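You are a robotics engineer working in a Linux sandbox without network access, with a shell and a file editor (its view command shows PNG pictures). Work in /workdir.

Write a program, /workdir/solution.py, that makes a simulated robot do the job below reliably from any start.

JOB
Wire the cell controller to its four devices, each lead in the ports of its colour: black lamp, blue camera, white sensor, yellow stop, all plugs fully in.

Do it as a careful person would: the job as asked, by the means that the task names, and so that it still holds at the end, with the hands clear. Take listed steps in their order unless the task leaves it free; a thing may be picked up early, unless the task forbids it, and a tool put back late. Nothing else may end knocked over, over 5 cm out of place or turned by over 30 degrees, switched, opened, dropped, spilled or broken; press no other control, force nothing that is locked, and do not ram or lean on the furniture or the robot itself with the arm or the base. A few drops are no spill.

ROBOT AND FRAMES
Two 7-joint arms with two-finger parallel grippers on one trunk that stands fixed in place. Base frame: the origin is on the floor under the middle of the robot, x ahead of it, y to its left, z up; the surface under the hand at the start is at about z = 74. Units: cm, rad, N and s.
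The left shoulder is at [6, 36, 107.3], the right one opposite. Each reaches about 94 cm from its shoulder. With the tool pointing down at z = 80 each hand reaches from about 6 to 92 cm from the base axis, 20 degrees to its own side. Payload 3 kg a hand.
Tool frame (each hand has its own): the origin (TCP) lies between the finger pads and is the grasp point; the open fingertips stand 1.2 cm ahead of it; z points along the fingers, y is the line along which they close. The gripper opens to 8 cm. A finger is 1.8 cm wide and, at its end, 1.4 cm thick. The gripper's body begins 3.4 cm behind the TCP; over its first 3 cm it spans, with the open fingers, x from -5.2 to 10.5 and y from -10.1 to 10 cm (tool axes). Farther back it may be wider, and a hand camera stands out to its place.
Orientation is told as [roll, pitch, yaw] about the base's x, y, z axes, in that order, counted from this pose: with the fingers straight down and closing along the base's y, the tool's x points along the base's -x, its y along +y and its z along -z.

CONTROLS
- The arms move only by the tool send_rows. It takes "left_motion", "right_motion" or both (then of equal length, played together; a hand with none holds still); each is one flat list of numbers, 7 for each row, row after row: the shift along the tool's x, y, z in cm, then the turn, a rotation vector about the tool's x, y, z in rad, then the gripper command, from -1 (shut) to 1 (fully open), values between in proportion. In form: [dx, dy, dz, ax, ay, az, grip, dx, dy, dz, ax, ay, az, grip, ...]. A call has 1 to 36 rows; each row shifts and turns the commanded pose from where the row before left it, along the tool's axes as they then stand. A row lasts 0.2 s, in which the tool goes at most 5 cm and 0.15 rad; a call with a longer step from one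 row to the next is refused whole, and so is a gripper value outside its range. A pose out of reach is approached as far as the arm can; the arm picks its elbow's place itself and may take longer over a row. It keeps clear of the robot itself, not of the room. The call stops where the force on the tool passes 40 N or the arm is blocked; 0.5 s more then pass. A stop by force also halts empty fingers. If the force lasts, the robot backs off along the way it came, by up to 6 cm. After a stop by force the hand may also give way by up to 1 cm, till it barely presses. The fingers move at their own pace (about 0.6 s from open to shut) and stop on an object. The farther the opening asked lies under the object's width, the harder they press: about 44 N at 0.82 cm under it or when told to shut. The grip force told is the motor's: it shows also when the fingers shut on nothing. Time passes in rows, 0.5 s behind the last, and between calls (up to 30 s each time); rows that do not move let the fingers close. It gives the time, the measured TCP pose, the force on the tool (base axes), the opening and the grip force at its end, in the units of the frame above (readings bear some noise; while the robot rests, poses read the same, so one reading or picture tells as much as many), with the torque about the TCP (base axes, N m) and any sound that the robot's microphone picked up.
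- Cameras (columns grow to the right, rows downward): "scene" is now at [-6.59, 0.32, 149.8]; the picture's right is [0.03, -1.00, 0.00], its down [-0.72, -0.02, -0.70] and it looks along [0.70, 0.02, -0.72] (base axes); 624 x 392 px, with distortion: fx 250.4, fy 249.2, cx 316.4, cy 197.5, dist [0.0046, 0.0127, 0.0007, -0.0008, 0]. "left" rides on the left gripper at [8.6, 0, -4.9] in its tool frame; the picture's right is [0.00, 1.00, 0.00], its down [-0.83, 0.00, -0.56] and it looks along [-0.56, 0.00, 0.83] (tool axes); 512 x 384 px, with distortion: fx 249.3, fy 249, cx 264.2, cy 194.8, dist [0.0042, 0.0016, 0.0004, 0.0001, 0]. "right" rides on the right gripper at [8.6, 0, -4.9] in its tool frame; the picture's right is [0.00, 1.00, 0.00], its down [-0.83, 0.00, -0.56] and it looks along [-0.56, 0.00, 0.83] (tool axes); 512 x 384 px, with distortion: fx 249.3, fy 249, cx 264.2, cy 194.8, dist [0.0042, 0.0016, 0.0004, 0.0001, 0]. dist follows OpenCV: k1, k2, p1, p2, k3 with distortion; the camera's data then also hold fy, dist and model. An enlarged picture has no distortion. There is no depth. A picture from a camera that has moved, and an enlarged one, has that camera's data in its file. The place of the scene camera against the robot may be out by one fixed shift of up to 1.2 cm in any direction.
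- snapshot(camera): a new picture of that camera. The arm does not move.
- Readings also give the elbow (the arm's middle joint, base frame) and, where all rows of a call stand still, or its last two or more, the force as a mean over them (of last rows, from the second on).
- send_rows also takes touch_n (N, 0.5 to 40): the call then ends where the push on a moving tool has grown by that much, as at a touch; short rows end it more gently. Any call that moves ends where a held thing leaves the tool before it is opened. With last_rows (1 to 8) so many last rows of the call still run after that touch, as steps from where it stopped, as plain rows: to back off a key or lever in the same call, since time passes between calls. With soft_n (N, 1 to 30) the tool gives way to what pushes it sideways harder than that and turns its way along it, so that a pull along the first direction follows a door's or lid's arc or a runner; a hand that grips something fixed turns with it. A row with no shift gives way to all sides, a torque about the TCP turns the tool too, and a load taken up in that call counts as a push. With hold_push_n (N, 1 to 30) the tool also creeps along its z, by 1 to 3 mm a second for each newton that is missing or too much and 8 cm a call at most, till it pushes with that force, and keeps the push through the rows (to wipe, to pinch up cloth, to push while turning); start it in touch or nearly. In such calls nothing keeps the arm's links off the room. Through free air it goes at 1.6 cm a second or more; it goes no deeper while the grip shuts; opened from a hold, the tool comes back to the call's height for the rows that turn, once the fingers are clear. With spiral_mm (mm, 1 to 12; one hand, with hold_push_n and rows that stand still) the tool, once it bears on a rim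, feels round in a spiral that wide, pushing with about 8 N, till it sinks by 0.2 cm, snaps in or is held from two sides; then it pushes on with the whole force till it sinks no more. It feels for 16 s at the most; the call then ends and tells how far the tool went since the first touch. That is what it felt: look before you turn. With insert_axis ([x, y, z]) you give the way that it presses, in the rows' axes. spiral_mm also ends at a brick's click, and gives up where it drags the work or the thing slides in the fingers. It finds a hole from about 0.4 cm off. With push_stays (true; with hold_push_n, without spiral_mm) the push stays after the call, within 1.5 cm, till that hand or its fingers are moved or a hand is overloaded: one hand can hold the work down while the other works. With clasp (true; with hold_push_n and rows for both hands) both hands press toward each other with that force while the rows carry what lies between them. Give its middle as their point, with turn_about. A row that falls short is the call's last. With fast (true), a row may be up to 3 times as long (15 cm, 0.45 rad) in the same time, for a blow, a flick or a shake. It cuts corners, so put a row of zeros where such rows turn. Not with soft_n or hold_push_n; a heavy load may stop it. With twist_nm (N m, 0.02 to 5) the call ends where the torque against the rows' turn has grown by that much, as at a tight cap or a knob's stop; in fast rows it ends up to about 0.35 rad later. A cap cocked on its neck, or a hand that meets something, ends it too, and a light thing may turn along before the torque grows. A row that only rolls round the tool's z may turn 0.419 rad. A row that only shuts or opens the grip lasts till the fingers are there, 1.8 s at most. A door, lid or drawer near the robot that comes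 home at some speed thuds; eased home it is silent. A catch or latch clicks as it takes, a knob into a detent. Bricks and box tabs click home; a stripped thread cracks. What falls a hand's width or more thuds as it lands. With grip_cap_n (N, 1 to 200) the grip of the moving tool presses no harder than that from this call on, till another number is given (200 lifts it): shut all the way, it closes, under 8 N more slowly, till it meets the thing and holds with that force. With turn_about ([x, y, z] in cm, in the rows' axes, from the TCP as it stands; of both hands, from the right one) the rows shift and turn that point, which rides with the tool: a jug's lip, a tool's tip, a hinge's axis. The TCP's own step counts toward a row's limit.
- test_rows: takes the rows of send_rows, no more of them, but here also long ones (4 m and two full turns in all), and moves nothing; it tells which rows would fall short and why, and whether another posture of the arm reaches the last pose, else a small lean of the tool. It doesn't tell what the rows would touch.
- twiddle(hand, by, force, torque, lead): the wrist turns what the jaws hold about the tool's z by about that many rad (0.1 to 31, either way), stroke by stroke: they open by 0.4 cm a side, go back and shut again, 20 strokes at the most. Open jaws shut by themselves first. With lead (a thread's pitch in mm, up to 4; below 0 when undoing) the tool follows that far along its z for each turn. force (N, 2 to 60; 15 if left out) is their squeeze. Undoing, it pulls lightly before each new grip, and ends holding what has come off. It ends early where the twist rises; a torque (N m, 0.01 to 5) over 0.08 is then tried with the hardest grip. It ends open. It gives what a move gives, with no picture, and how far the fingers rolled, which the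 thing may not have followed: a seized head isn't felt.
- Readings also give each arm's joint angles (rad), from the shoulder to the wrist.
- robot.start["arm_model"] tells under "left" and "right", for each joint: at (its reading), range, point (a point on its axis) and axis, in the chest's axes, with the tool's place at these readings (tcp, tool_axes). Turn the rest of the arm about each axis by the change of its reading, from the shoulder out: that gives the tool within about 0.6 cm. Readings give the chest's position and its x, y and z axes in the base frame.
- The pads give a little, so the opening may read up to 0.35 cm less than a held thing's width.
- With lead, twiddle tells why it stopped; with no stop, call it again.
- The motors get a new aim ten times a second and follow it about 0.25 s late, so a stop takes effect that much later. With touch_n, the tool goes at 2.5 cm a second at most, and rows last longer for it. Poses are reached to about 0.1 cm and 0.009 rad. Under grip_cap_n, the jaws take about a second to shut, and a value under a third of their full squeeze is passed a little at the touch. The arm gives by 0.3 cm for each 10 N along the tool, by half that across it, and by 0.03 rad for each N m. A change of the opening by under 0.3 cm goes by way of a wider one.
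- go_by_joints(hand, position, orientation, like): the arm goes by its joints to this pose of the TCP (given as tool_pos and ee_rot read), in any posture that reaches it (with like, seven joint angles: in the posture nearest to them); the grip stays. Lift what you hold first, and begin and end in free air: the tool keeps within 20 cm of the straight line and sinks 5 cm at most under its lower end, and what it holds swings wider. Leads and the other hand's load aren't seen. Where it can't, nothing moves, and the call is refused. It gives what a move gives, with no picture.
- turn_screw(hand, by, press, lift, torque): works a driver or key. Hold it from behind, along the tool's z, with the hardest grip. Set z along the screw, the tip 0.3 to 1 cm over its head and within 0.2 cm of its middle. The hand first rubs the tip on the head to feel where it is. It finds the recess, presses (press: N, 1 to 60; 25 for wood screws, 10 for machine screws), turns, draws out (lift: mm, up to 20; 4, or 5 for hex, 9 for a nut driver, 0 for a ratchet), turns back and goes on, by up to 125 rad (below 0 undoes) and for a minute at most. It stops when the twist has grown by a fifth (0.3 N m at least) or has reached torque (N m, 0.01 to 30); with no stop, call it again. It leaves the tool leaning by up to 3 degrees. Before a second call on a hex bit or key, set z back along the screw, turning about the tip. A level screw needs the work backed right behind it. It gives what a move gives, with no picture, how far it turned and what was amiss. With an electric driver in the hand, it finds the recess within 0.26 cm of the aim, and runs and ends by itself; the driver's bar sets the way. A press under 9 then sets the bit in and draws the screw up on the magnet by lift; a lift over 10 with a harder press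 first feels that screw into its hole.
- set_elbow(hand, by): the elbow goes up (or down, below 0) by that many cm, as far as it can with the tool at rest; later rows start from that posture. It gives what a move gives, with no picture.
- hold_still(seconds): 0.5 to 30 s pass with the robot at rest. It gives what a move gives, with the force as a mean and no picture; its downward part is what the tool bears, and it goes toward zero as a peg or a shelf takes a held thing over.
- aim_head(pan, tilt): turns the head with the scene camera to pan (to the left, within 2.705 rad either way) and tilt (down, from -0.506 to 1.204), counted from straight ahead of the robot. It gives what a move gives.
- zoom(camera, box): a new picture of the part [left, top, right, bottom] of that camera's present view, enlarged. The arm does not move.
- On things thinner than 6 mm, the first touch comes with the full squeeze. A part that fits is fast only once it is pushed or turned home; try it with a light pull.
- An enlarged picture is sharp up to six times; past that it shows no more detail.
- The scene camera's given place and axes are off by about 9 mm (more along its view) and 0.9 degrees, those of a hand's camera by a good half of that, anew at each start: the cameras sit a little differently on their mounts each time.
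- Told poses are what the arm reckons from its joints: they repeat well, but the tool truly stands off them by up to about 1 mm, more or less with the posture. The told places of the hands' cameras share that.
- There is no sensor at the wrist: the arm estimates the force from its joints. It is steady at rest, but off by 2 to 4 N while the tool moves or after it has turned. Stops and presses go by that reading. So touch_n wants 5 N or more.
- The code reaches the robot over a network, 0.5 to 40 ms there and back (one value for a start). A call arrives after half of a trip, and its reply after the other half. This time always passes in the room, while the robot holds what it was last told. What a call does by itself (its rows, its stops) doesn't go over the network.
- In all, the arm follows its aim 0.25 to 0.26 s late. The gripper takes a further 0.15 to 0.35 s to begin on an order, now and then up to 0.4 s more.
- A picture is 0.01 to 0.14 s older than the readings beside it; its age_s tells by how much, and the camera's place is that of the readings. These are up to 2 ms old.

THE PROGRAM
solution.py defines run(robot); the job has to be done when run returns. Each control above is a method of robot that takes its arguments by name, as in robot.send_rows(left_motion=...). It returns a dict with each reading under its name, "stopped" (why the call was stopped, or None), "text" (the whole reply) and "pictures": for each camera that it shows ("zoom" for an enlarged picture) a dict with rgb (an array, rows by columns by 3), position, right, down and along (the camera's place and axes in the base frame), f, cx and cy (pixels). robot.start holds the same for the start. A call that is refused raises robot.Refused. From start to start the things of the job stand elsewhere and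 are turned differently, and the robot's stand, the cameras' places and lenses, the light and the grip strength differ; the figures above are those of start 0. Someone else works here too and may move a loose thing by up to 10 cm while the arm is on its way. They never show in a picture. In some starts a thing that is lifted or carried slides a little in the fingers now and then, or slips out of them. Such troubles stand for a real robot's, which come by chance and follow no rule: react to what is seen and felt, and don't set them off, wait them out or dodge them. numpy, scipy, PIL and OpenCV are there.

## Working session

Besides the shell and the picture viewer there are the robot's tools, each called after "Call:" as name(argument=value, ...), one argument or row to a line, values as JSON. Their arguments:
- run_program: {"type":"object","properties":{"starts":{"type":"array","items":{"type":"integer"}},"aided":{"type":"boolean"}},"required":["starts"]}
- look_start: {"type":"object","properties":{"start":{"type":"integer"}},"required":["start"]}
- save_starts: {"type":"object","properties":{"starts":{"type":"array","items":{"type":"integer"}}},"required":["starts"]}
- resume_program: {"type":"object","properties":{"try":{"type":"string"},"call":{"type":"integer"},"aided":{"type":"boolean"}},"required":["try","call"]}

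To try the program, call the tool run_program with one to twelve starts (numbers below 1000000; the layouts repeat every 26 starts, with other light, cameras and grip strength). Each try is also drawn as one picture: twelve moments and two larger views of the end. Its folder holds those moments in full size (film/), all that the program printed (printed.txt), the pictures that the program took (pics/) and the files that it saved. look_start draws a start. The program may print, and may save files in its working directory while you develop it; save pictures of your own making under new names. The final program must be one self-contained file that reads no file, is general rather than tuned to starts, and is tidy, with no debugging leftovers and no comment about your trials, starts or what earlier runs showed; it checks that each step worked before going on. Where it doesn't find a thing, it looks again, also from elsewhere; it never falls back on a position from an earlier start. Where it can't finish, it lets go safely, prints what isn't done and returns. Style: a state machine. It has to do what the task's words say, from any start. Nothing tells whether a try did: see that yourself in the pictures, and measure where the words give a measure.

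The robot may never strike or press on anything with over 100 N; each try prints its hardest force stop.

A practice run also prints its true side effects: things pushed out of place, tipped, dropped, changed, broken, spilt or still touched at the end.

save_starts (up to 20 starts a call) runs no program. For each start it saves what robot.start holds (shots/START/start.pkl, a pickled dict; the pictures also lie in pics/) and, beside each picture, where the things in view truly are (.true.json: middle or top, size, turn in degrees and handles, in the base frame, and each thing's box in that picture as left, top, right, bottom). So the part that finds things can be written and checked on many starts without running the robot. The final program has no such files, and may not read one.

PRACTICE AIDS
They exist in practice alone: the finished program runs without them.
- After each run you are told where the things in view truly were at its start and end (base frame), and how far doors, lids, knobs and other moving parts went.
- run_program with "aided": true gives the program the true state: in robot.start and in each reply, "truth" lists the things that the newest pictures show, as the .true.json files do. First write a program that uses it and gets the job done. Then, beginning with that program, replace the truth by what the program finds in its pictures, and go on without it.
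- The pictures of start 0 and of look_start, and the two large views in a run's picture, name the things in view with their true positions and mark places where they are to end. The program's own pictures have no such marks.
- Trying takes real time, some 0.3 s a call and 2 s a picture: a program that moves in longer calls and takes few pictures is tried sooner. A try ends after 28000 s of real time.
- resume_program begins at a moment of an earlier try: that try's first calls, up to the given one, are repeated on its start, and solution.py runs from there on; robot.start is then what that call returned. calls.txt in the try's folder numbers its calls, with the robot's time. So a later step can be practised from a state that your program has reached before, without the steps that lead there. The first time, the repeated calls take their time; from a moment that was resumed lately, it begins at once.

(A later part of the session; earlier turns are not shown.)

```bash
cd /workdir && cat build.sh && wc -l src/* && diff -r src src_049 && echo same
```

```text
#!/bin/bash
cd /workdir; cat src/[0-8]*.py > sol.py
if [ "$1" = final ]; then cp sol.py solution.py; elif [ "$1" = dev ]; then cat sol.py src/9*.py > solution.py; fi
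   74 src/00_head.py
  126 src/10_geometry.py
  201 src/20_ports.py
  181 src/30_survey.py
   46 src/40_plugs.py
  190 src/50_arms.py
  333 src/60_plan.py
  290 src/70_job.py
  109 src/90_debug.py
 1550 total
same
```

```bash
cd /workdir && cat src/00_head.py src/10_geometry.py src/20_ports.py
```

```text
"""Wires the cell controller to its lamp, camera, sensor and stop button.

The job runs as a state machine (class Job). It finds the eight ports and
calibrates the cameras on them, lays the leads out clear of the place where
their loops will hang, plugs them in, one plug at a time, and at last presses
every plug home. The table is surveyed anew after every step, so a lead that has
slipped or was moved is taken up again where it lies. Units: cm, rad, N.
"""
from collections import Counter
from contextlib import suppress
from dataclasses import dataclass, replace
from itertools import chain, combinations, product

import cv2
import numpy as np
from scipy import ndimage
from scipy.optimize import least_squares, minimize
from scipy.sparse import coo_matrix
from scipy.sparse.csgraph import dijkstra
from scipy.spatial import cKDTree
from scipy.spatial.transform import Rotation

HANDS = {"left": 1, "right": -1}
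COLOURS = ("black", "blue", "white", "yellow")
BRIGHT_PORTS = 6            # all but the black ones
UP = np.array([0.0, 0.0, 1.0])
TABLE_Z = 74.0

# Sizes of the parts.
PLUG_HALF = np.array([1.5, 0.85, 0.7])
BOOT_LENGTH = 1.0
TIP_LENGTH = {"black": 1.0, "blue": 1.3, "white": 0.9, "yellow": 3.0}
ROUND_TIPS = ("black", "yellow")
CABLE_RADIUS = 0.28
LEAD_LENGTH = 48.0          # between the middles of the two plug bodies
PORT_HEIGHT = 4.0
LABEL_HALF = (1.6, 1.4)

# The table: depths count from the devices' front, sides from their middle.
MAP_DEPTH = 49.0            # the part that is searched for leads
MAP_SIDE = 55.0
WORK_SIDE = 41.0            # the part on which leads are laid down
LINE_STEP = 0.5             # between the points of a lead's line
LOOP_DEPTH = 21.0           # a plugged-in lead hangs out this far
LANES = (-38.0, -31.5, -25.0)   # depths at which leads wait for their turn
FRONT_LANES = np.arange(2.5 - LOOP_DEPTH, LANES[0] - 2, -1.0)     # for the lead whose turn it is
LANE_LEEWAY = 2.2

# How long to keep trying: calibrations, steps in all, moves of one lead and presses on one plug.
MOST_CALIBRATIONS = 3
MOST_STEPS = 80
MOST_MOVES = 10
MOST_PRESSES = 6

# The hands.
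GRIP_PITCH = -0.42          # leaning back keeps the hand off the devices
GRIP_OFFSET = np.array([-0.7, 0.0, 1.0])    # from the plug's middle, in its axes
OPENING = 3.0
FINGER_THICKNESS = 1.4
HOVER = 8.0
SAG = 0.13                  # the hand is aimed this much higher at a port
PUSH = 20                   # the force that seats a plug
TWIST = 0.8                 # a roll and a yaw of this much turn a lead over by a quarter

# The arms.
SHOULDER = np.array([6.0, 36.0])
WRIST_LENGTH = 20.7
WRIST_RANGE = (-4.0, 2.45)  # a hand's outward yaw, counted from its arm's direction
PLAIN_POSTURE = [0.0, -0.3, 0.0, 2.3, 0.0, 0.9, 0.0]

# What the gap between the fingers reads when they hold a cable or a plug.
CABLE_GAPS = (0.25, 0.7)
PLUG_GAPS = (1.15, 2.2)
FLAT_PLUG_GAPS = (1.47, 1.8)


# ---------------------------------------------------------------- geometry

def turn(axis, angle):
    return Rotation.from_euler(axis, angle).as_matrix()


def heading(yaw):
    return np.array([np.cos(yaw), np.sin(yaw), 0.0])


def wrap(angle):
    return (angle + np.pi) % (2 * np.pi) - np.pi


def at_height(point, z):
    return np.array([point[0], point[1], z])


FINGERS_DOWN = np.diag([-1.0, 1.0, -1.0])


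@dataclass
class View:
    """A picture with the camera that took it; axes holds right, down, along as rows."""
    rgb: np.ndarray
    position: np.ndarray
    axes: np.ndarray
    focal: np.ndarray
    centre: np.ndarray
    dist: np.ndarray

    @classmethod
    def of(cls, picture):
        axes = np.array([picture[k] for k in ("right", "down", "along")], float)
        dist = picture.get("dist")
        return cls(np.asarray(picture["rgb"], np.float32), np.array(picture["position"], float),
                   Rotation.from_matrix(axes).as_matrix(),
                   np.array([picture["f"], picture.get("fy", picture["f"])], float),
                   np.array([picture["cx"], picture["cy"]], float),
                   np.zeros(5) if dist is None else np.array(dist, float))

    def corrected(self, error):
        """The view with its mounting error (a shift and a turn, in camera axes) taken out."""
        return replace(self, position=self.position + error[:3] @ self.axes,
                       axes=Rotation.from_rotvec(error[3:]).as_matrix().T @ self.axes)

    def project(self, points):
        local = (np.asarray(points) - self.position) @ self.axes.T
        depth = np.maximum(local[..., 2], 0.5)
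        x, y = np.clip(local[..., 0] / depth, -3, 3), np.clip(local[..., 1] / depth, -3, 3)
        if self.dist.any():
            k1, k2, p1, p2, k3 = self.dist
            r = x * x + y * y
            x, y = (x * k + 2 * p1 * x * y + p2 * (r + 2 * x * x),
                    y * k + 2 * p2 * x * y + p1 * (r + 2 * y * y))
        return np.stack([x, y], -1) * self.focal + self.centre

    def shows(self, points):
        pixels = self.project(points)
        return ((pixels >= 1) & (pixels <= np.array(self.rgb.shape[1::-1]) - 2)).all(-1)

    def sample(self, points, image=None):
        """The values of the picture, or of an image made from it, at a 2-D grid of points."""
        return cv2.remap(self.rgb if image is None else image, self.project(points).astype(np.float32),
                         None, cv2.INTER_LINEAR, borderMode=cv2.BORDER_REPLICATE)

    def slide_to(self, point, z):
        """The place at height z that looks the same as the point."""
        way = point - self.position
        return self.position + way * (z - self.position[2]) / way[2]


@dataclass
class Row:
    """The front plane of the devices. Its axes: into the devices, to the left, up from the table."""
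    origin: np.ndarray
    yaw: float

    def point(self, depth, side, height):
        return self.origin + np.stack(np.broadcast_arrays(depth, side, height), -1) @ turn("z", self.yaw).T

    def local(self, points):
        return (np.asarray(points) - self.origin) @ turn("z", self.yaw)

    def side(self, point):
        return self.local(point)[..., 1]


@dataclass
class Pose:
    """The place of a plug or a hand. With no angles a plug points ahead, and fingers point down."""
    position: np.ndarray
    yaw: float = 0.0
    pitch: float = 0.0
    roll: float = 0.0

    @classmethod
    def of(cls, numbers):
        return cls(np.array(numbers[:3], float), *numbers[3:])

    @property
    def numbers(self):
        return np.array([*self.position, self.yaw, self.pitch, self.roll])

    @property
    def frame(self):
        return Rotation.from_euler("ZXY", (self.yaw, self.roll, self.pitch)).as_matrix()

    @property
    def tool_axes(self):
        return self.frame @ FINGERS_DOWN

    def points(self, local):
        return self.position + np.asarray(local) @ self.frame.T

    def shifted(self, shift):
        return replace(self, position=self.position + shift)

    def turned(self, angle):
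        return replace(self, yaw=self.yaw + angle)

    def is_near(self, other, distance):
        return np.linalg.norm(self.position - other.position) < distance


# ---------------------------------------------------------------- ports

@dataclass(eq=False)
class Port:
    colour: str
    style: str
    position: np.ndarray
    filled: bool = False
    pressed: bool = False


# style: colours of the housing, the label's outline, the label and the hole; half size of the hole.
LABEL_STYLES = {
    "black": ((68, 72, 74), (165, 165, 160), (45, 42, 34), (35, 32, 26), (0.3, 0.3)),
    "blue": ((68, 72, 74), (165, 165, 160), (38, 72, 150), (35, 32, 26), (0.65, 0.45)),
    "white": ((68, 72, 74), (175, 175, 170), (180, 178, 168), (35, 32, 26), (0.68, 0.3)),
    "yellow": ((68, 72, 74), (165, 165, 160), (190, 145, 25), (35, 32, 26), (0.35, 0.35)),
    "yellow on yellow": ((175, 130, 20), (70, 55, 20), (185, 140, 25), (35, 32, 26), (0.35, 0.35)),
}


def label_template(style, pixel):
    """A drawing of a port's label as seen squarely, with pixels of the given size."""
    housing, outline, label, hole, hole_half = LABEL_STYLES[style]
    fine = 5
    reach = [int(round((half + 0.25) / pixel)) for half in LABEL_HALF]
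    u, v = np.meshgrid(*[(np.arange((2 * n + 1) * fine) - (n * fine + fine // 2)) * pixel / fine for n in reach])

    def outside(half, radius):
        du, dv = np.abs(u) - half[0] + radius, np.abs(v) - half[1] + radius
        return np.hypot(np.maximum(du, 0), np.maximum(dv, 0)) + np.minimum(np.maximum(du, dv), 0) - radius

    from_label = outside(LABEL_HALF, 0.3)
    from_hole = outside(hole_half, hole_half[0] if style.split()[0] in ROUND_TIPS else 0.0)
    image = np.empty(u.shape + (3,), np.float32)
    image[:] = housing
    image[from_label < 0] = outline
    image[from_label < -0.06] = label
    image[from_hole < 0.08] = (120, 118, 110)
    image[from_hole < 0] = hole
    image = cv2.GaussianBlur(image, (0, 0), 0.06 * fine / pixel)
    return cv2.resize(image, None, fx=1 / fine, fy=1 / fine, interpolation=cv2.INTER_AREA)


class LabelSearch:
    """Compares a strip of the devices' front plane in one view with the label drawings."""

    def __init__(self, view, row, sides, heights, pixel):
        self.row, self.pixel = row, pixel
        self.pad = pad = [int(round((half + 0.25) / pixel)) for half in LABEL_HALF]
        count = [int(round((high - low) / pixel)) + 1 for low, high in (sides, heights)]
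        self.corner = np.array([sides[0], heights[0]])
        side, height = np.meshgrid(*[low + np.arange(-p, n + p) * pixel for low, p, n in zip(self.corner, pad, count)])
        grid = row.point(0.0, side, height)
        self.strip = view.sample(grid)
        whole = cv2.erode(view.shows(grid).astype(np.uint8), np.ones((2 * pad[1] + 1, 2 * pad[0] + 1), np.uint8))
        self.whole = whole[pad[1]:-pad[1], pad[0]:-pad[0]]

    def scores(self, template):
        return cv2.matchTemplate(self.strip, template, cv2.TM_CCOEFF_NORMED) * self.whole

    def has_colour(self, colour, i, j):
        beside = np.round(np.array([-1.2, -1.1, 1.1, 1.2]) / self.pixel).astype(int)
        ring = self.strip[i + self.pad[1], j + self.pad[0] + beside]
        red, _, blue = ring.mean(0) + 5
        kind = "blue" if blue > 1.5 * red else "yellow" if red > 2.2 * blue else "plain"
        return kind == (colour if colour in ("blue", "yellow") else "plain")

    def place(self, scores, i, j):
        """The point of a peak of the scores, refined between the pixels."""
        def offset(line, k):
            if not 0 < k < len(line) - 1:
                return 0.0
            before, peak, after = line[k - 1:k + 2]
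            return float(np.clip((after - before) / (4 * peak - 2 * before - 2 * after + 1e-9), -1, 1))

        side, height = self.corner + self.pixel * np.array([j + offset(scores[i], j), i + offset(scores[:, j], i)])
        return self.row.point(0.0, side, height)


def row_through(points):
    points = np.asarray(points)
    slope, _ = np.polyfit(points[:, 1], points[:, 0], 1)
    return Row(points.mean(0) - PORT_HEIGHT * UP, -np.arctan(slope))


def distinct(hits):
    """The best of the (score, port) pairs, with no label twice and no more than two of a colour."""
    chosen = []
    for score, port in sorted(hits, key=lambda hit: -hit[0]):
        alike = [other.colour == port.colour for _, other in chosen]
        gaps = [abs(other.position[1] - port.position[1]) for _, other in chosen]
        if sum(alike) < 2 and all(gap > (6 if same else 2.5) for gap, same in zip(gaps, alike)):
            chosen.append((score, port))
    return chosen


def labels_in_row(view):
    """(score, port) pairs for the blue, white and yellow labels that stand in one row in the view."""
    pixel, hits = 0.125, []
    templates = {style: label_template(style, pixel) for style in LABEL_STYLES if style != "black"}
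    for ahead in np.arange(55.0, 96.0, 2.0):
        search = LabelSearch(view, Row(np.array([ahead, 0.0, TABLE_Z]), 0.0), (-60, 60),
                             (PORT_HEIGHT - 1.5, PORT_HEIGHT + 1.5), pixel)
        for style, template in templates.items():
            scores, colour = search.scores(template), style.split()[0]
            for i, j in np.argwhere((scores > 0.55) & (scores == ndimage.maximum_filter(scores, 15))):
                if search.has_colour(colour, i, j):
                    position = view.slide_to(search.place(scores, i, j), TABLE_Z + PORT_HEIGHT)
                    hits.append((scores[i, j], Port(colour, style, position)))
    best = [port.position for _, port in sorted(hits, key=lambda hit: -hit[0])[:12]]
    rows = [row_through([a, b]) for a, b in product(best, best) if a[1] - b[1] > 8]
    choices = [distinct([hit for hit in hits if abs(row.local(hit[1].position)[0]) < 0.6]) for row in rows]
    return max(choices, key=lambda chosen: sum((score - 0.5) ** 2 for score, _ in chosen), default=[])


def spot_ports(views):
    """The blue, white and yellow ports, roughly, anywhere within the arms' reach."""
    return [port for _, port in distinct([hit for view in views for hit in labels_in_row(view)])]


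def sight_ports(view, row, ports, leeway):
    """For each port that the view shows well: its index, its pixel and the error to expect there."""
    pixel, sightings = 0.05, []
    for index, port in enumerate(ports):
        way = port.position - view.position
        if np.linalg.norm(way) > 0.16 * view.focal[0] or way @ heading(row.yaw) < 0.5 * np.linalg.norm(way):
            continue
        _, side, height = row.local(port.position)
        search = LabelSearch(view, row, (side - leeway, side + leeway), (height - leeway, height + leeway), pixel)
        scores = search.scores(label_template(port.style, pixel))
        i, j = np.unravel_index(scores.argmax(), scores.shape)
        inner = min(i, j) > 0 and search.whole[i - 1:i + 2, j - 1:j + 2].sum() == 9
        if inner and scores[i, j] > (0.4 if leeway < 1 else 0.65) and search.has_colour(port.colour, i, j):
            sightings.append((index, view.project(search.place(scores, i, j)), 0.25 if scores[i, j] > 0.75 else 0.5))
    return sightings


def adjust(shots, sightings, ports):
    """Solves for the hand cameras' mounting errors and the ports' places on one level line."""
    start = row_through([port.position for port in ports])
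    sides = [start.side(port.position) for port in ports]

    def unpack(x):
        row = Row(start.point(x[12], 0.0, x[13]), start.yaw + x[14])
        return (dict(zip(HANDS, (x[:6], x[6:12]))), row.point(0.0, x[15:15 + len(ports)], PORT_HEIGHT),
                x[15 + len(ports):].reshape(-1, 3))

    def misfit(x):
        errors, places, arm_errors = unpack(x)
        parts = []
        for (hand, view), seen, arm_error in zip(shots, sightings, arm_errors):
            pixels = view.corrected(errors[hand]).project(places + arm_error)
            parts += [(pixels[index] - pixel) / sigma for index, pixel, sigma in seen]
        return np.concatenate(parts)

    def cost(x):
        return np.concatenate([misfit(x), x[:12] / np.tile([0.5] * 3 + [0.01] * 3, 2), x[15 + len(ports):] / 0.04])

    x = np.concatenate([np.zeros(15), sides, np.zeros(3 * len(shots))])
    x = least_squares(cost, x, x_scale="jac", max_nfev=5).x
    x = least_squares(cost, x, x_scale="jac", max_nfev=12, loss="soft_l1", f_scale=2.0, ftol=1e-4).x
    errors, places, _ = unpack(x)
    return errors, [replace(port, position=place) for port, place in zip(ports, places)], np.median(np.abs(misfit(x)))


def find_black_ports(views, row, ports):
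    """The black labels are faint: their evidence is added up over all the calibrated views."""
    pixel, total, count = 0.05, 0.0, 0.0
    template = label_template("black", pixel)
    for view in views:
        search = LabelSearch(view, row, (-55, 55), (PORT_HEIGHT - 0.1, PORT_HEIGHT + 0.1), pixel)
        sides = -55 + pixel * np.arange(search.whole.shape[1])
        near = np.linalg.norm(row.point(0.0, sides, PORT_HEIGHT) - view.position, axis=1) < 36
        total = total + near * ndimage.maximum_filter1d(search.scores(template).max(0), 5)
        count = count + near * search.whole.max(0)
    scores, found = total / (count + 0.5), []
    for _ in range(2):
        for port in ports + found:
            scores[np.abs(sides - row.side(port.position)) < 4] = 0
        if scores.max() > 0.2:
            found.append(Port("black", "black", row.point(0.0, sides[scores.argmax()], PORT_HEIGHT)))
    return found


def calibrate(shots, ports):
    """From (hand, view) pairs and rough ports: the cameras' errors and all ports, or None."""
    errors = {hand: np.zeros(6) for hand in HANDS}
    for leeway in (3.5, 2.0, 0.4):
        row = row_through([port.position for port in ports])
        views = [view.corrected(errors[hand]) for hand, view in shots]
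        if leeway < 1:
            ports = ports + find_black_ports(views, row, ports)
        sightings = [sight_ports(view, row, ports, leeway) for view in views]
        if sum(map(len, sightings)) < 2 * len(shots):
            return None
        errors, ports, misfit = adjust(shots, sightings, ports)
    seen = {index for found in sightings for index, _, _ in found}
    return (errors, ports) if len(seen) == 2 * len(COLOURS) and misfit < 2 else None
```

```bash
cd /workdir && cat src/30_survey.py src/40_plugs.py src/50_arms.py
```

```text
# ---------------------------------------------------------------- leads

def head_camera_error(views, row, ports):
    """The head camera's mounting error, from the ports that its views show, or None."""
    error = np.zeros(6)
    for leeway in (5.0, 0.6):
        sightings = [sight_ports(view.corrected(error), row, ports, leeway) for view in views]
        if len({index for seen in sightings for index, _, _ in seen}) < 4:
            return None

        def cost(x):
            parts = [(view.corrected(x).project(ports[index].position) - pixel) / sigma
                     for view, seen in zip(views, sightings) for index, pixel, sigma in seen]
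            return np.concatenate(parts + [x / [0.5, 0.5, 0.9, 0.012, 0.012, 0.012]])

        error = least_squares(cost, error, x_scale="jac", loss="soft_l1", f_scale=2.0).x
    return error


def ramp(value, low, high):
    return np.clip((value - low) / (high - low), 0, 1)


def colour_evidence(rgb, table_rgb, close=False):
    """For each lead colour, how much each pixel looks like it (0 to 1), judged against the table."""
    red, _, blue = np.moveaxis(np.log((rgb + 6) / (table_rgb + 6)), -1, 0).astype(np.float32)
    coolness = blue - red
    beside = cv2.dilate(coolness, np.ones((3, 3), np.uint8))
    if close:
        white = ramp(coolness, 0.03, 0.14) * ramp(red, -0.75, -0.5)
        black = ramp(3 * coolness - red, 0.95, 1.35) * ramp(red, -0.3, -0.5)
    else:
        white = ramp(coolness, 0.08, 0.24) * ramp(red, -0.4, -0.15)
        black = ramp(coolness - red, 0.5, 0.9) * ramp(blue, -0.2, -0.45)
    return {"blue": ramp(coolness, 0.5, 1.0) * ramp(blue, -0.9, -0.6),
            "yellow": ramp(coolness, -0.25, -0.9) * ramp(red, -1.1, -0.8),
            "white": white * ramp(beside, 0.9, 0.7),
            "black": black * ramp(np.abs(coolness), 1.0, 0.75)}


def table_colour(rgb, on_table, blur):
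    """The colour that the bare table has at each pixel, soft shadows included."""
    usual = np.median(rgb[on_table][::7], axis=0)
    bare = on_table & (sum(colour_evidence(rgb, usual).values()) < 0.5)
    bare = cv2.erode(bare.astype(np.float32), np.ones((5, 5), np.uint8))[..., None]
    return ((cv2.GaussianBlur(rgb * bare, (0, 0), blur) + 0.002 * usual)
            / (cv2.GaussianBlur(bare, (0, 0), blur)[..., None] + 0.002))


@dataclass(eq=False)
class Lead:
    """A lead as it lies: its line from the middle of one plug to that of the other."""
    colour: str
    line: np.ndarray
    ports: list          # for either end, the port that it is in, or None
    hidden: dict         # for each other colour, the points at which that shows instead
    whole: bool = True   # if not, the line stops short of the second plug

    @property
    def length(self):
        return LEAD_LENGTH if self.whole else min(LINE_STEP * len(self.line), LEAD_LENGTH)

    def from_end(self, end):
        return self.line[::-1] if end else self.line

    def yaws(self, end):
        """Along the line from that end: the way that points toward it, without jumps."""
        way = -ndimage.gaussian_filter1d(np.gradient(self.from_end(end), axis=0), 1.0 / LINE_STEP, axis=0)
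        return np.unwrap(np.arctan2(way[:, 1], way[:, 0]))

    def plug(self, end):
        return Pose(at_height(self.from_end(end)[0], TABLE_Z + PLUG_HALF[2]), wrap(self.yaws(end)[0]))

    def lies_under(self, other):
        return other is not self and (cKDTree(other.line).query(self.hidden[other.colour])[0] < 1.2).any()

    def end_alongside(self, other):
        """The end that points the same way as the other lead's first end, where the two run together."""
        gaps, nearest = cKDTree(other.line).query(self.line)
        return int(np.cos(self.yaws(0) - other.yaws(0)[nearest])[gaps < 1.5].sum() < 0)

    @property
    def loose_ends(self):
        return [end for end, port in enumerate(self.ports) if port is None]


class TableMap:
    """The table in front of the devices as seen from above, put together from several views."""
    PIXEL = 0.2

    def __init__(self, views, row):
        self.row = row
        self.depth, self.side = np.meshgrid(np.arange(-MAP_DEPTH, 1.0, self.PIXEL),
                                            np.arange(-MAP_SIDE, MAP_SIDE, self.PIXEL), indexing="ij")
        self.points = row.point(self.depth, self.side, 0.5)
        self.rgb = np.zeros(self.points.shape, np.float32)
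        inside = np.zeros(self.depth.shape)
        for view in views:
            pixels = view.project(self.points)
            margin = np.minimum(pixels, np.array(view.rgb.shape[1::-1]) - 1 - pixels).min(-1)
            self.rgb[margin > inside] = view.sample(self.points)[margin > inside]
            inside = np.maximum(inside, margin)
        self.seen = inside > 0
        on_table = self.seen & (self.depth < -0.6)
        evidence = colour_evidence(self.rgb, table_colour(self.rgb, on_table, 15))
        self.evidence = {colour: value * (self.seen if colour in ("white", "blue") else on_table)
                         for colour, value in evidence.items()}

    def plugs(self, colour):
        """The cells of blobs of that colour and of a plug body's size, the plainest first."""
        radius = self.PIXEL * np.hypot(*np.mgrid[-18:19, -18:19])
        disc, ring = radius < 1.45, (radius > 2.6) & (radius < 3.6)
        blob = disc / disc.sum() - ring / ring.sum()
        cover = cv2.filter2D(self.evidence[colour], -1, blob, borderType=cv2.BORDER_CONSTANT)
        cover, cells = cv2.GaussianBlur(cover, (0, 0), 1.5), []
        while len(cells) < 5 and cover.max() > 0.38:
            cells.append(np.unravel_index(cover.argmax(), cover.shape))
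            cover[np.linalg.norm(self.points - self.points[cells[-1]], axis=-1) < 2.5] = 0
        return cells

    def cable_at(self, port):
        """The cell where a cable of its colour comes out from in front of the port, or None."""
        near = (np.abs(self.side - self.row.side(port.position)) < 3) & (np.abs(self.depth + 2) < 0.7)
        strip = cv2.blur(self.evidence[port.colour], (1, 7)) * near
        return np.unravel_index(strip.argmax(), strip.shape) if strip.max() > 0.5 else None

    def ways_to(self, colour, cell):
        """For every cell, the cost and next cell of the best way there, along that colour or under other leads."""
        own = cv2.GaussianBlur(self.evidence[colour], (0, 0), 1.0)
        cost = (1 / (own + 0.15 * np.max(list(self.evidence.values()), axis=0) + 0.02)).ravel()
        index = np.arange(own.size).reshape(own.shape)
        steps = [(index[:, :-1], index[:, 1:], 1.0), (index[:-1], index[1:], 1.0),
                 (index[:-1, :-1], index[1:, 1:], 1.4), (index[:-1, 1:], index[1:, :-1], 1.4)]
        here, there, length = (np.concatenate([np.broadcast_to(step[k], step[0].shape).ravel() for step in steps])
                               for k in range(3))
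        graph = coo_matrix((length * (cost[here] + cost[there]), (here, there)), shape=(own.size,) * 2)
        return dijkstra(graph.tocsr(), directed=False, indices=index[cell], return_predecessors=True)

    def trace(self, colour, first, last):
        _, onward = self.ways_to(colour, last)
        way = [np.ravel_multi_index(first, self.depth.shape)]
        while onward[way[-1]] >= 0:
            way.append(onward[way[-1]])
        return np.unravel_index(way, self.depth.shape)

    def lead(self, colour, filled):
        """The lead of that colour, given the ports that it is in, or None where it isn't seen whole."""
        for plugs in combinations(self.plugs(colour), 2 - len(filled)):
            lead = self.lead_between(colour, filled, [self.cable_at(port) for port in filled] + list(plugs))
            if lead:
                return lead
        return None

    def part_of_lead(self, colour, filled):
        """As much of a lead as can be followed from one end, where its other plug doesn't show."""
        for cell in filter(None, [self.cable_at(port) for port in filled] or self.plugs(colour)):
            cost = self.ways_to(colour, cell)[0].reshape(self.depth.shape)
            gain = np.linalg.norm(self.points - self.points[cell], axis=-1) - cost / 40
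            lead = self.lead_between(colour, filled, [cell, np.unravel_index(gain.argmax(), gain.shape)], 25)
            if lead:
                return replace(lead, whole=False)
        return None

    def lead_between(self, colour, filled, ends, leeway=10):
        cells = self.trace(colour, *ends)
        points = self.points[cells]
        points[1:-1] = ndimage.gaussian_filter1d(points, 2.0, axis=0, mode="nearest")[1:-1]
        run = np.concatenate([[0], np.cumsum(np.linalg.norm(np.diff(points, axis=0), axis=1))])
        bare = sum(self.evidence.values())[cells] < 0.2
        if abs(run[-1] - LEAD_LENGTH) > leeway or self.evidence[colour][cells].mean() < 0.4 or bare.mean() > 0.1:
            return None
        stations = np.linspace(0, run[-1], int(round(run[-1] / LINE_STEP)) + 1)
        line = np.stack([np.interp(stations, run, values) for values in points.T], -1)
        stiff = int((PLUG_HALF[0] + BOOT_LENGTH) / LINE_STEP) + 2
        for part in (line[:stiff], line[-stiff:]):
            part[:] = np.linspace(part[0], part[-1], stiff)
        hidden = self.evidence[colour][cells] < 0.25
        places = {other: points[hidden & (self.evidence[other][cells] > 0.5)] for other in COLOURS if other != colour}
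        return Lead(colour, line, list(filled) + [None] * (2 - len(filled)), places)


# ---------------------------------------------------------------- plugs

def plug_outline_parts():
    """Corner points of the plug's convex parts: its body, with the edges broken, and its boot."""
    signs = np.array(list(product((-1, 1), repeat=3)))
    body = np.concatenate([signs * (PLUG_HALF - 0.01 - 0.12 * (1 - axis)) for axis in np.eye(3)])
    around = np.linspace(0, 2 * np.pi, 12, endpoint=False)
    boot = np.array([(x, radius * np.cos(a), radius * np.sin(a)) for a in around
                     for x, radius in ((-PLUG_HALF[0], 0.55), (-PLUG_HALF[0] - BOOT_LENGTH, 0.35))])
    return body, boot


PLUG_PARTS = plug_outline_parts()


def plug_mask(view, plug):
    mask = np.zeros(view.rgb.shape[:2], np.uint8)
    for part in PLUG_PARTS:
        hull = cv2.convexHull(np.round(16 * view.project(plug.points(part))).astype(np.int32))
        cv2.fillConvexPoly(mask, hull, 1, shift=4)
    return mask


def fit_plug(view, colour, guess):
    """The pose of a plug that lies near the guess, from its outline, or None if it isn't there."""
    around = guess.position + np.stack(np.meshgrid(np.arange(-4, 4, 0.2), np.arange(-4, 4, 0.2), [-0.7]), -1)[:, :, 0]
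    table = np.median(view.sample(around)[view.shows(around)], axis=0)
    likeness = colour_evidence(cv2.GaussianBlur(view.rgb, (0, 0), 1.0), table, close=True)
    others = np.max([value for name, value in likeness.items() if name != colour], axis=0)
    evidence = likeness[colour] - 0.5 + 0.4 * others * (1 - likeness[colour])

    def moved(change):
        return Pose(guess.position + (change[0], change[1], 0), guess.yaw + change[2])

    def cost(change):
        mask = plug_mask(view, moved(change))
        return -cv2.mean(evidence, mask)[0] * cv2.countNonZero(mask)

    shifts = np.arange(-1.5, 1.6, 0.5)
    change = np.array(min(product(shifts, shifts, [0.0]), key=cost))
    for size in (0.3, 0.1):
        change = minimize(cost, change, method="Nelder-Mead",
                          options={"initial_simplex": change + size * np.eye(4, 3), "xatol": 0.004, "fatol": 2.0}).x
    return moved(change) if cv2.mean(evidence, plug_mask(view, moved(change)))[0] > 0.15 else None


# ---------------------------------------------------------------- arms

class Setback(Exception):
    """A step did not go as it should."""


class FellShort(Setback):
    """An arm could not follow its rows to the end."""


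def between(start, end, count):
    return [Pose.of(numbers) for numbers in np.linspace(start.numbers, end.numbers, count + 1)[1:]]


def row_count(start, end, step, swing):
    change = end.numbers - start.numbers
    return int(np.ceil(max(np.linalg.norm(change[:3]) / step, np.abs(change[3:]).sum() / swing, 1)))


def rows_along(poses, opening):
    """The flat list of numbers that takes a hand from the first pose through the others."""
    rows = []
    for start, end in zip(poses, poses[1:]):
        rows += [*((end.position - start.position) @ start.tool_axes),
                 *Rotation.from_matrix(start.tool_axes.T @ end.tool_axes).as_rotvec(), opening / 4 - 1]
    return [float(number) for number in rows]


class Arms:
    """The robot's controls in terms of poses. Rows count from the aim, so that is kept track of."""

    def __init__(self, robot):
        self.robot, self.readings = robot, robot.start
        self.aim = {hand: Pose(np.zeros(3)) for hand in HANDS}
        self.aim = {hand: self.pose(hand) for hand in HANDS}
        self.opening = {hand: 8.0 for hand in HANDS}
        self.errors = {camera: np.zeros(6) for camera in (*HANDS, "scene")}
        self.first_views = {camera: View.of(robot.start["pictures"].get(camera)
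                                            or robot.snapshot(camera=camera)["pictures"][camera])
                            for camera in self.errors}
        self.first_poses = dict(self.aim)

    def pose(self, hand):
        yaw, roll, pitch = Rotation.from_euler("xyz", self.readings[f"{hand}_ee_rot"]).as_euler("ZXY")
        near = self.aim[hand].yaw
        return Pose(np.array(self.readings[f"{hand}_tool_pos"], float), near + wrap(yaw - near), pitch, roll)

    def gap(self, hand):
        return self.readings[f"{hand}_finger_gap"]

    def gap_within(self, hand, limits):
        return limits[0] < self.gap(hand) < limits[1]

    def holds(self, hand):
        return self.gap(hand) > self.opening[hand] + 0.08

    def play(self, paths, **options):
        """Takes the hands through their poses, one a row; tells whether they got to the end."""
        for first in range(0, len(next(iter(paths.values()))), 36):
            parts = {hand: path[first:first + 36] for hand, path in paths.items()}
            self.send(parts, **options)
            if not self.readings["stopped"] and not all(map(self.arrived, paths)):
                self.send({hand: part[-1:] * 3 for hand, part in parts.items()})
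            if self.readings["stopped"] or not all(map(self.arrived, paths)):
                self.aim.update({hand: self.pose(hand) for hand in paths})
                return False
        return True

    def send(self, paths, **options):
        motions = {f"{hand}_motion": rows_along([self.aim[hand]] + path, self.opening[hand])
                   for hand, path in paths.items()}
        self.readings = self.robot.send_rows(**motions, **options)
        self.aim.update({hand: path[-1] for hand, path in paths.items()})

    def is_at(self, hand, pose):
        return np.allclose(self.aim[hand].numbers, pose.numbers)

    def is_wound(self, hand):
        """Whether the shoulder or the forearm has wound toward its stop, as they do over many moves."""
        angles = np.abs(self.readings[f"{hand}_joint angles"])
        return max(angles[0], angles[2], 2 * angles[4]) > 0.6

    def go_by_joints(self, hand, pose):
        """Takes a hand that is in free air to the pose, with the arm in a plain posture."""
        orientation = Rotation.from_matrix(pose.frame).as_euler("xyz")
        self.readings = self.robot.go_by_joints(hand=hand, position=pose.position.tolist(),
                                                orientation=orientation.tolist(), like=PLAIN_POSTURE)
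        self.aim[hand] = pose
        if not self.arrived(hand):
            self.aim[hand] = self.pose(hand)
            raise self.setback()

    def setback(self):
        stopped = self.readings["stopped"]
        return Setback(stopped) if stopped else FellShort("an arm fell short of its aim")

    def feel_in(self, hand, way):
        """Pushes the held plug that way, feeling round for the hole; tells whether it snapped in."""
        self.send({hand: [self.aim[hand]] * 2}, hold_push_n=PUSH, spiral_mm=7,
                  insert_axis=(way @ self.aim[hand].tool_axes).tolist())
        self.aim[hand] = self.pose(hand)
        return self.snapped()

    def push_in(self, hand, way):
        """Pushes the held plug straight on till it bears; tells whether it snapped in."""
        self.try_move(hand, self.aim[hand].shifted(2.5 * way), step=0.1, touch_n=PUSH)
        return self.snapped()

    def snapped(self):
        return "snap" in str(self.readings.get("heard"))

    def arrived(self, hand):
        miss = np.abs(self.pose(hand).numbers - self.aim[hand].numbers)
        return miss[:3].max() < 1.4 and miss[3:].max() < 0.06

    def path(self, hand, poses, step=4.0, swing=0.14):
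        poses = [self.aim[hand], *poses]
        return [pose for start, end in zip(poses, poses[1:])
                for pose in between(start, end, row_count(start, end, step, swing))]

    def try_move(self, hand, *poses, step=4.0, **options):
        return self.play({hand: self.path(hand, poses, step)}, **options)

    def move(self, hand, *poses, step=4.0, **options):
        if not self.try_move(hand, *poses, step=step, **options):
            raise self.setback()

    def approach(self, hand, pose, way):
        """Comes to the pose along that way, making up on the last stretch for the arm's friction."""
        near = pose.shifted(-0.6 * way)
        self.move(hand, pose.shifted(-1.5 * way), near, step=1.0, touch_n=15)
        self.move(hand, pose.shifted(near.position - self.pose(hand).position), step=0.3, touch_n=15)

    def move_both(self, poses):
        count = max(len(self.path(hand, [pose])) for hand, pose in poses.items())
        if not self.play({hand: between(self.aim[hand], pose, count) + [pose] * 2 for hand, pose in poses.items()}):
            raise self.setback()

    def creep_both(self, poses):
        """Moves both hands slowly toward these poses till either meets with resistance."""
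        self.play({hand: between(self.aim[hand], pose, 24) for hand, pose in poses.items()}, touch_n=12)

    def set_opening(self, hand, opening, **options):
        self.opening[hand] = opening
        self.play({hand: [self.aim[hand]] * 3}, **options)

    def grip_plug(self, hand):
        """Meets the plug gently and then holds it hard; tells whether a plug is between the fingers."""
        for force in (10, 200):
            self.set_opening(hand, 0.0, grip_cap_n=force)
        return self.gap_within(hand, PLUG_GAPS)

    def grip_cable(self, hand):
        self.set_opening(hand, 0.2)
        return self.gap_within(hand, CABLE_GAPS)

    def reaches(self, hand, *poses):
        rows = rows_along([self.aim[hand]] + self.path(hand, poses, 30.0, 0.8), OPENING)
        try:
            return "fall short" not in self.robot.test_rows(**{f"{hand}_motion": rows})["text"]
        except self.robot.Refused:
            return False

    def mount(self, hand):
        """The place and axes of a hand's camera in the hand's frame."""
        view, pose = self.first_views[hand], self.first_poses[hand]
        return (view.position - pose.position) @ pose.frame, view.axes @ pose.frame

    def move_cameras(self, poses):
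        """Takes the hands' cameras to the places of these poses, with the hands at their angles."""
        self.move_both({hand: replace(pose, position=pose.points(-self.mount(hand)[0]))
                        for hand, pose in poses.items()})

    def snapshot(self, camera):
        return View.of(self.robot.snapshot(camera=camera)["pictures"][camera]).corrected(self.errors[camera])

    def zoom(self, camera, points):
        """An enlarged view of as much of the points' surroundings as the camera has in sight."""
        view = self.first_views[camera]
        if camera in HANDS:
            (place, axes), pose = self.mount(camera), self.pose(camera)
            view = replace(view, position=pose.points(place), axes=axes @ pose.frame.T)
        size = np.array(view.rgb.shape[1::-1])
        pixels = view.corrected(self.errors[camera]).project(points).reshape(-1, 2)
        half = size / 2 * min((np.ptp(pixels, axis=0) / size).max(), 1)
        middle = np.clip((pixels.min(0) + pixels.max(0)) / 2, half, size - half)
        reply = self.robot.zoom(camera=camera, box=[float(edge) for edge in (*(middle - half), *(middle + half))])
        return View.of(reply["pictures"]["zoom"]).corrected(self.errors[camera])
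```

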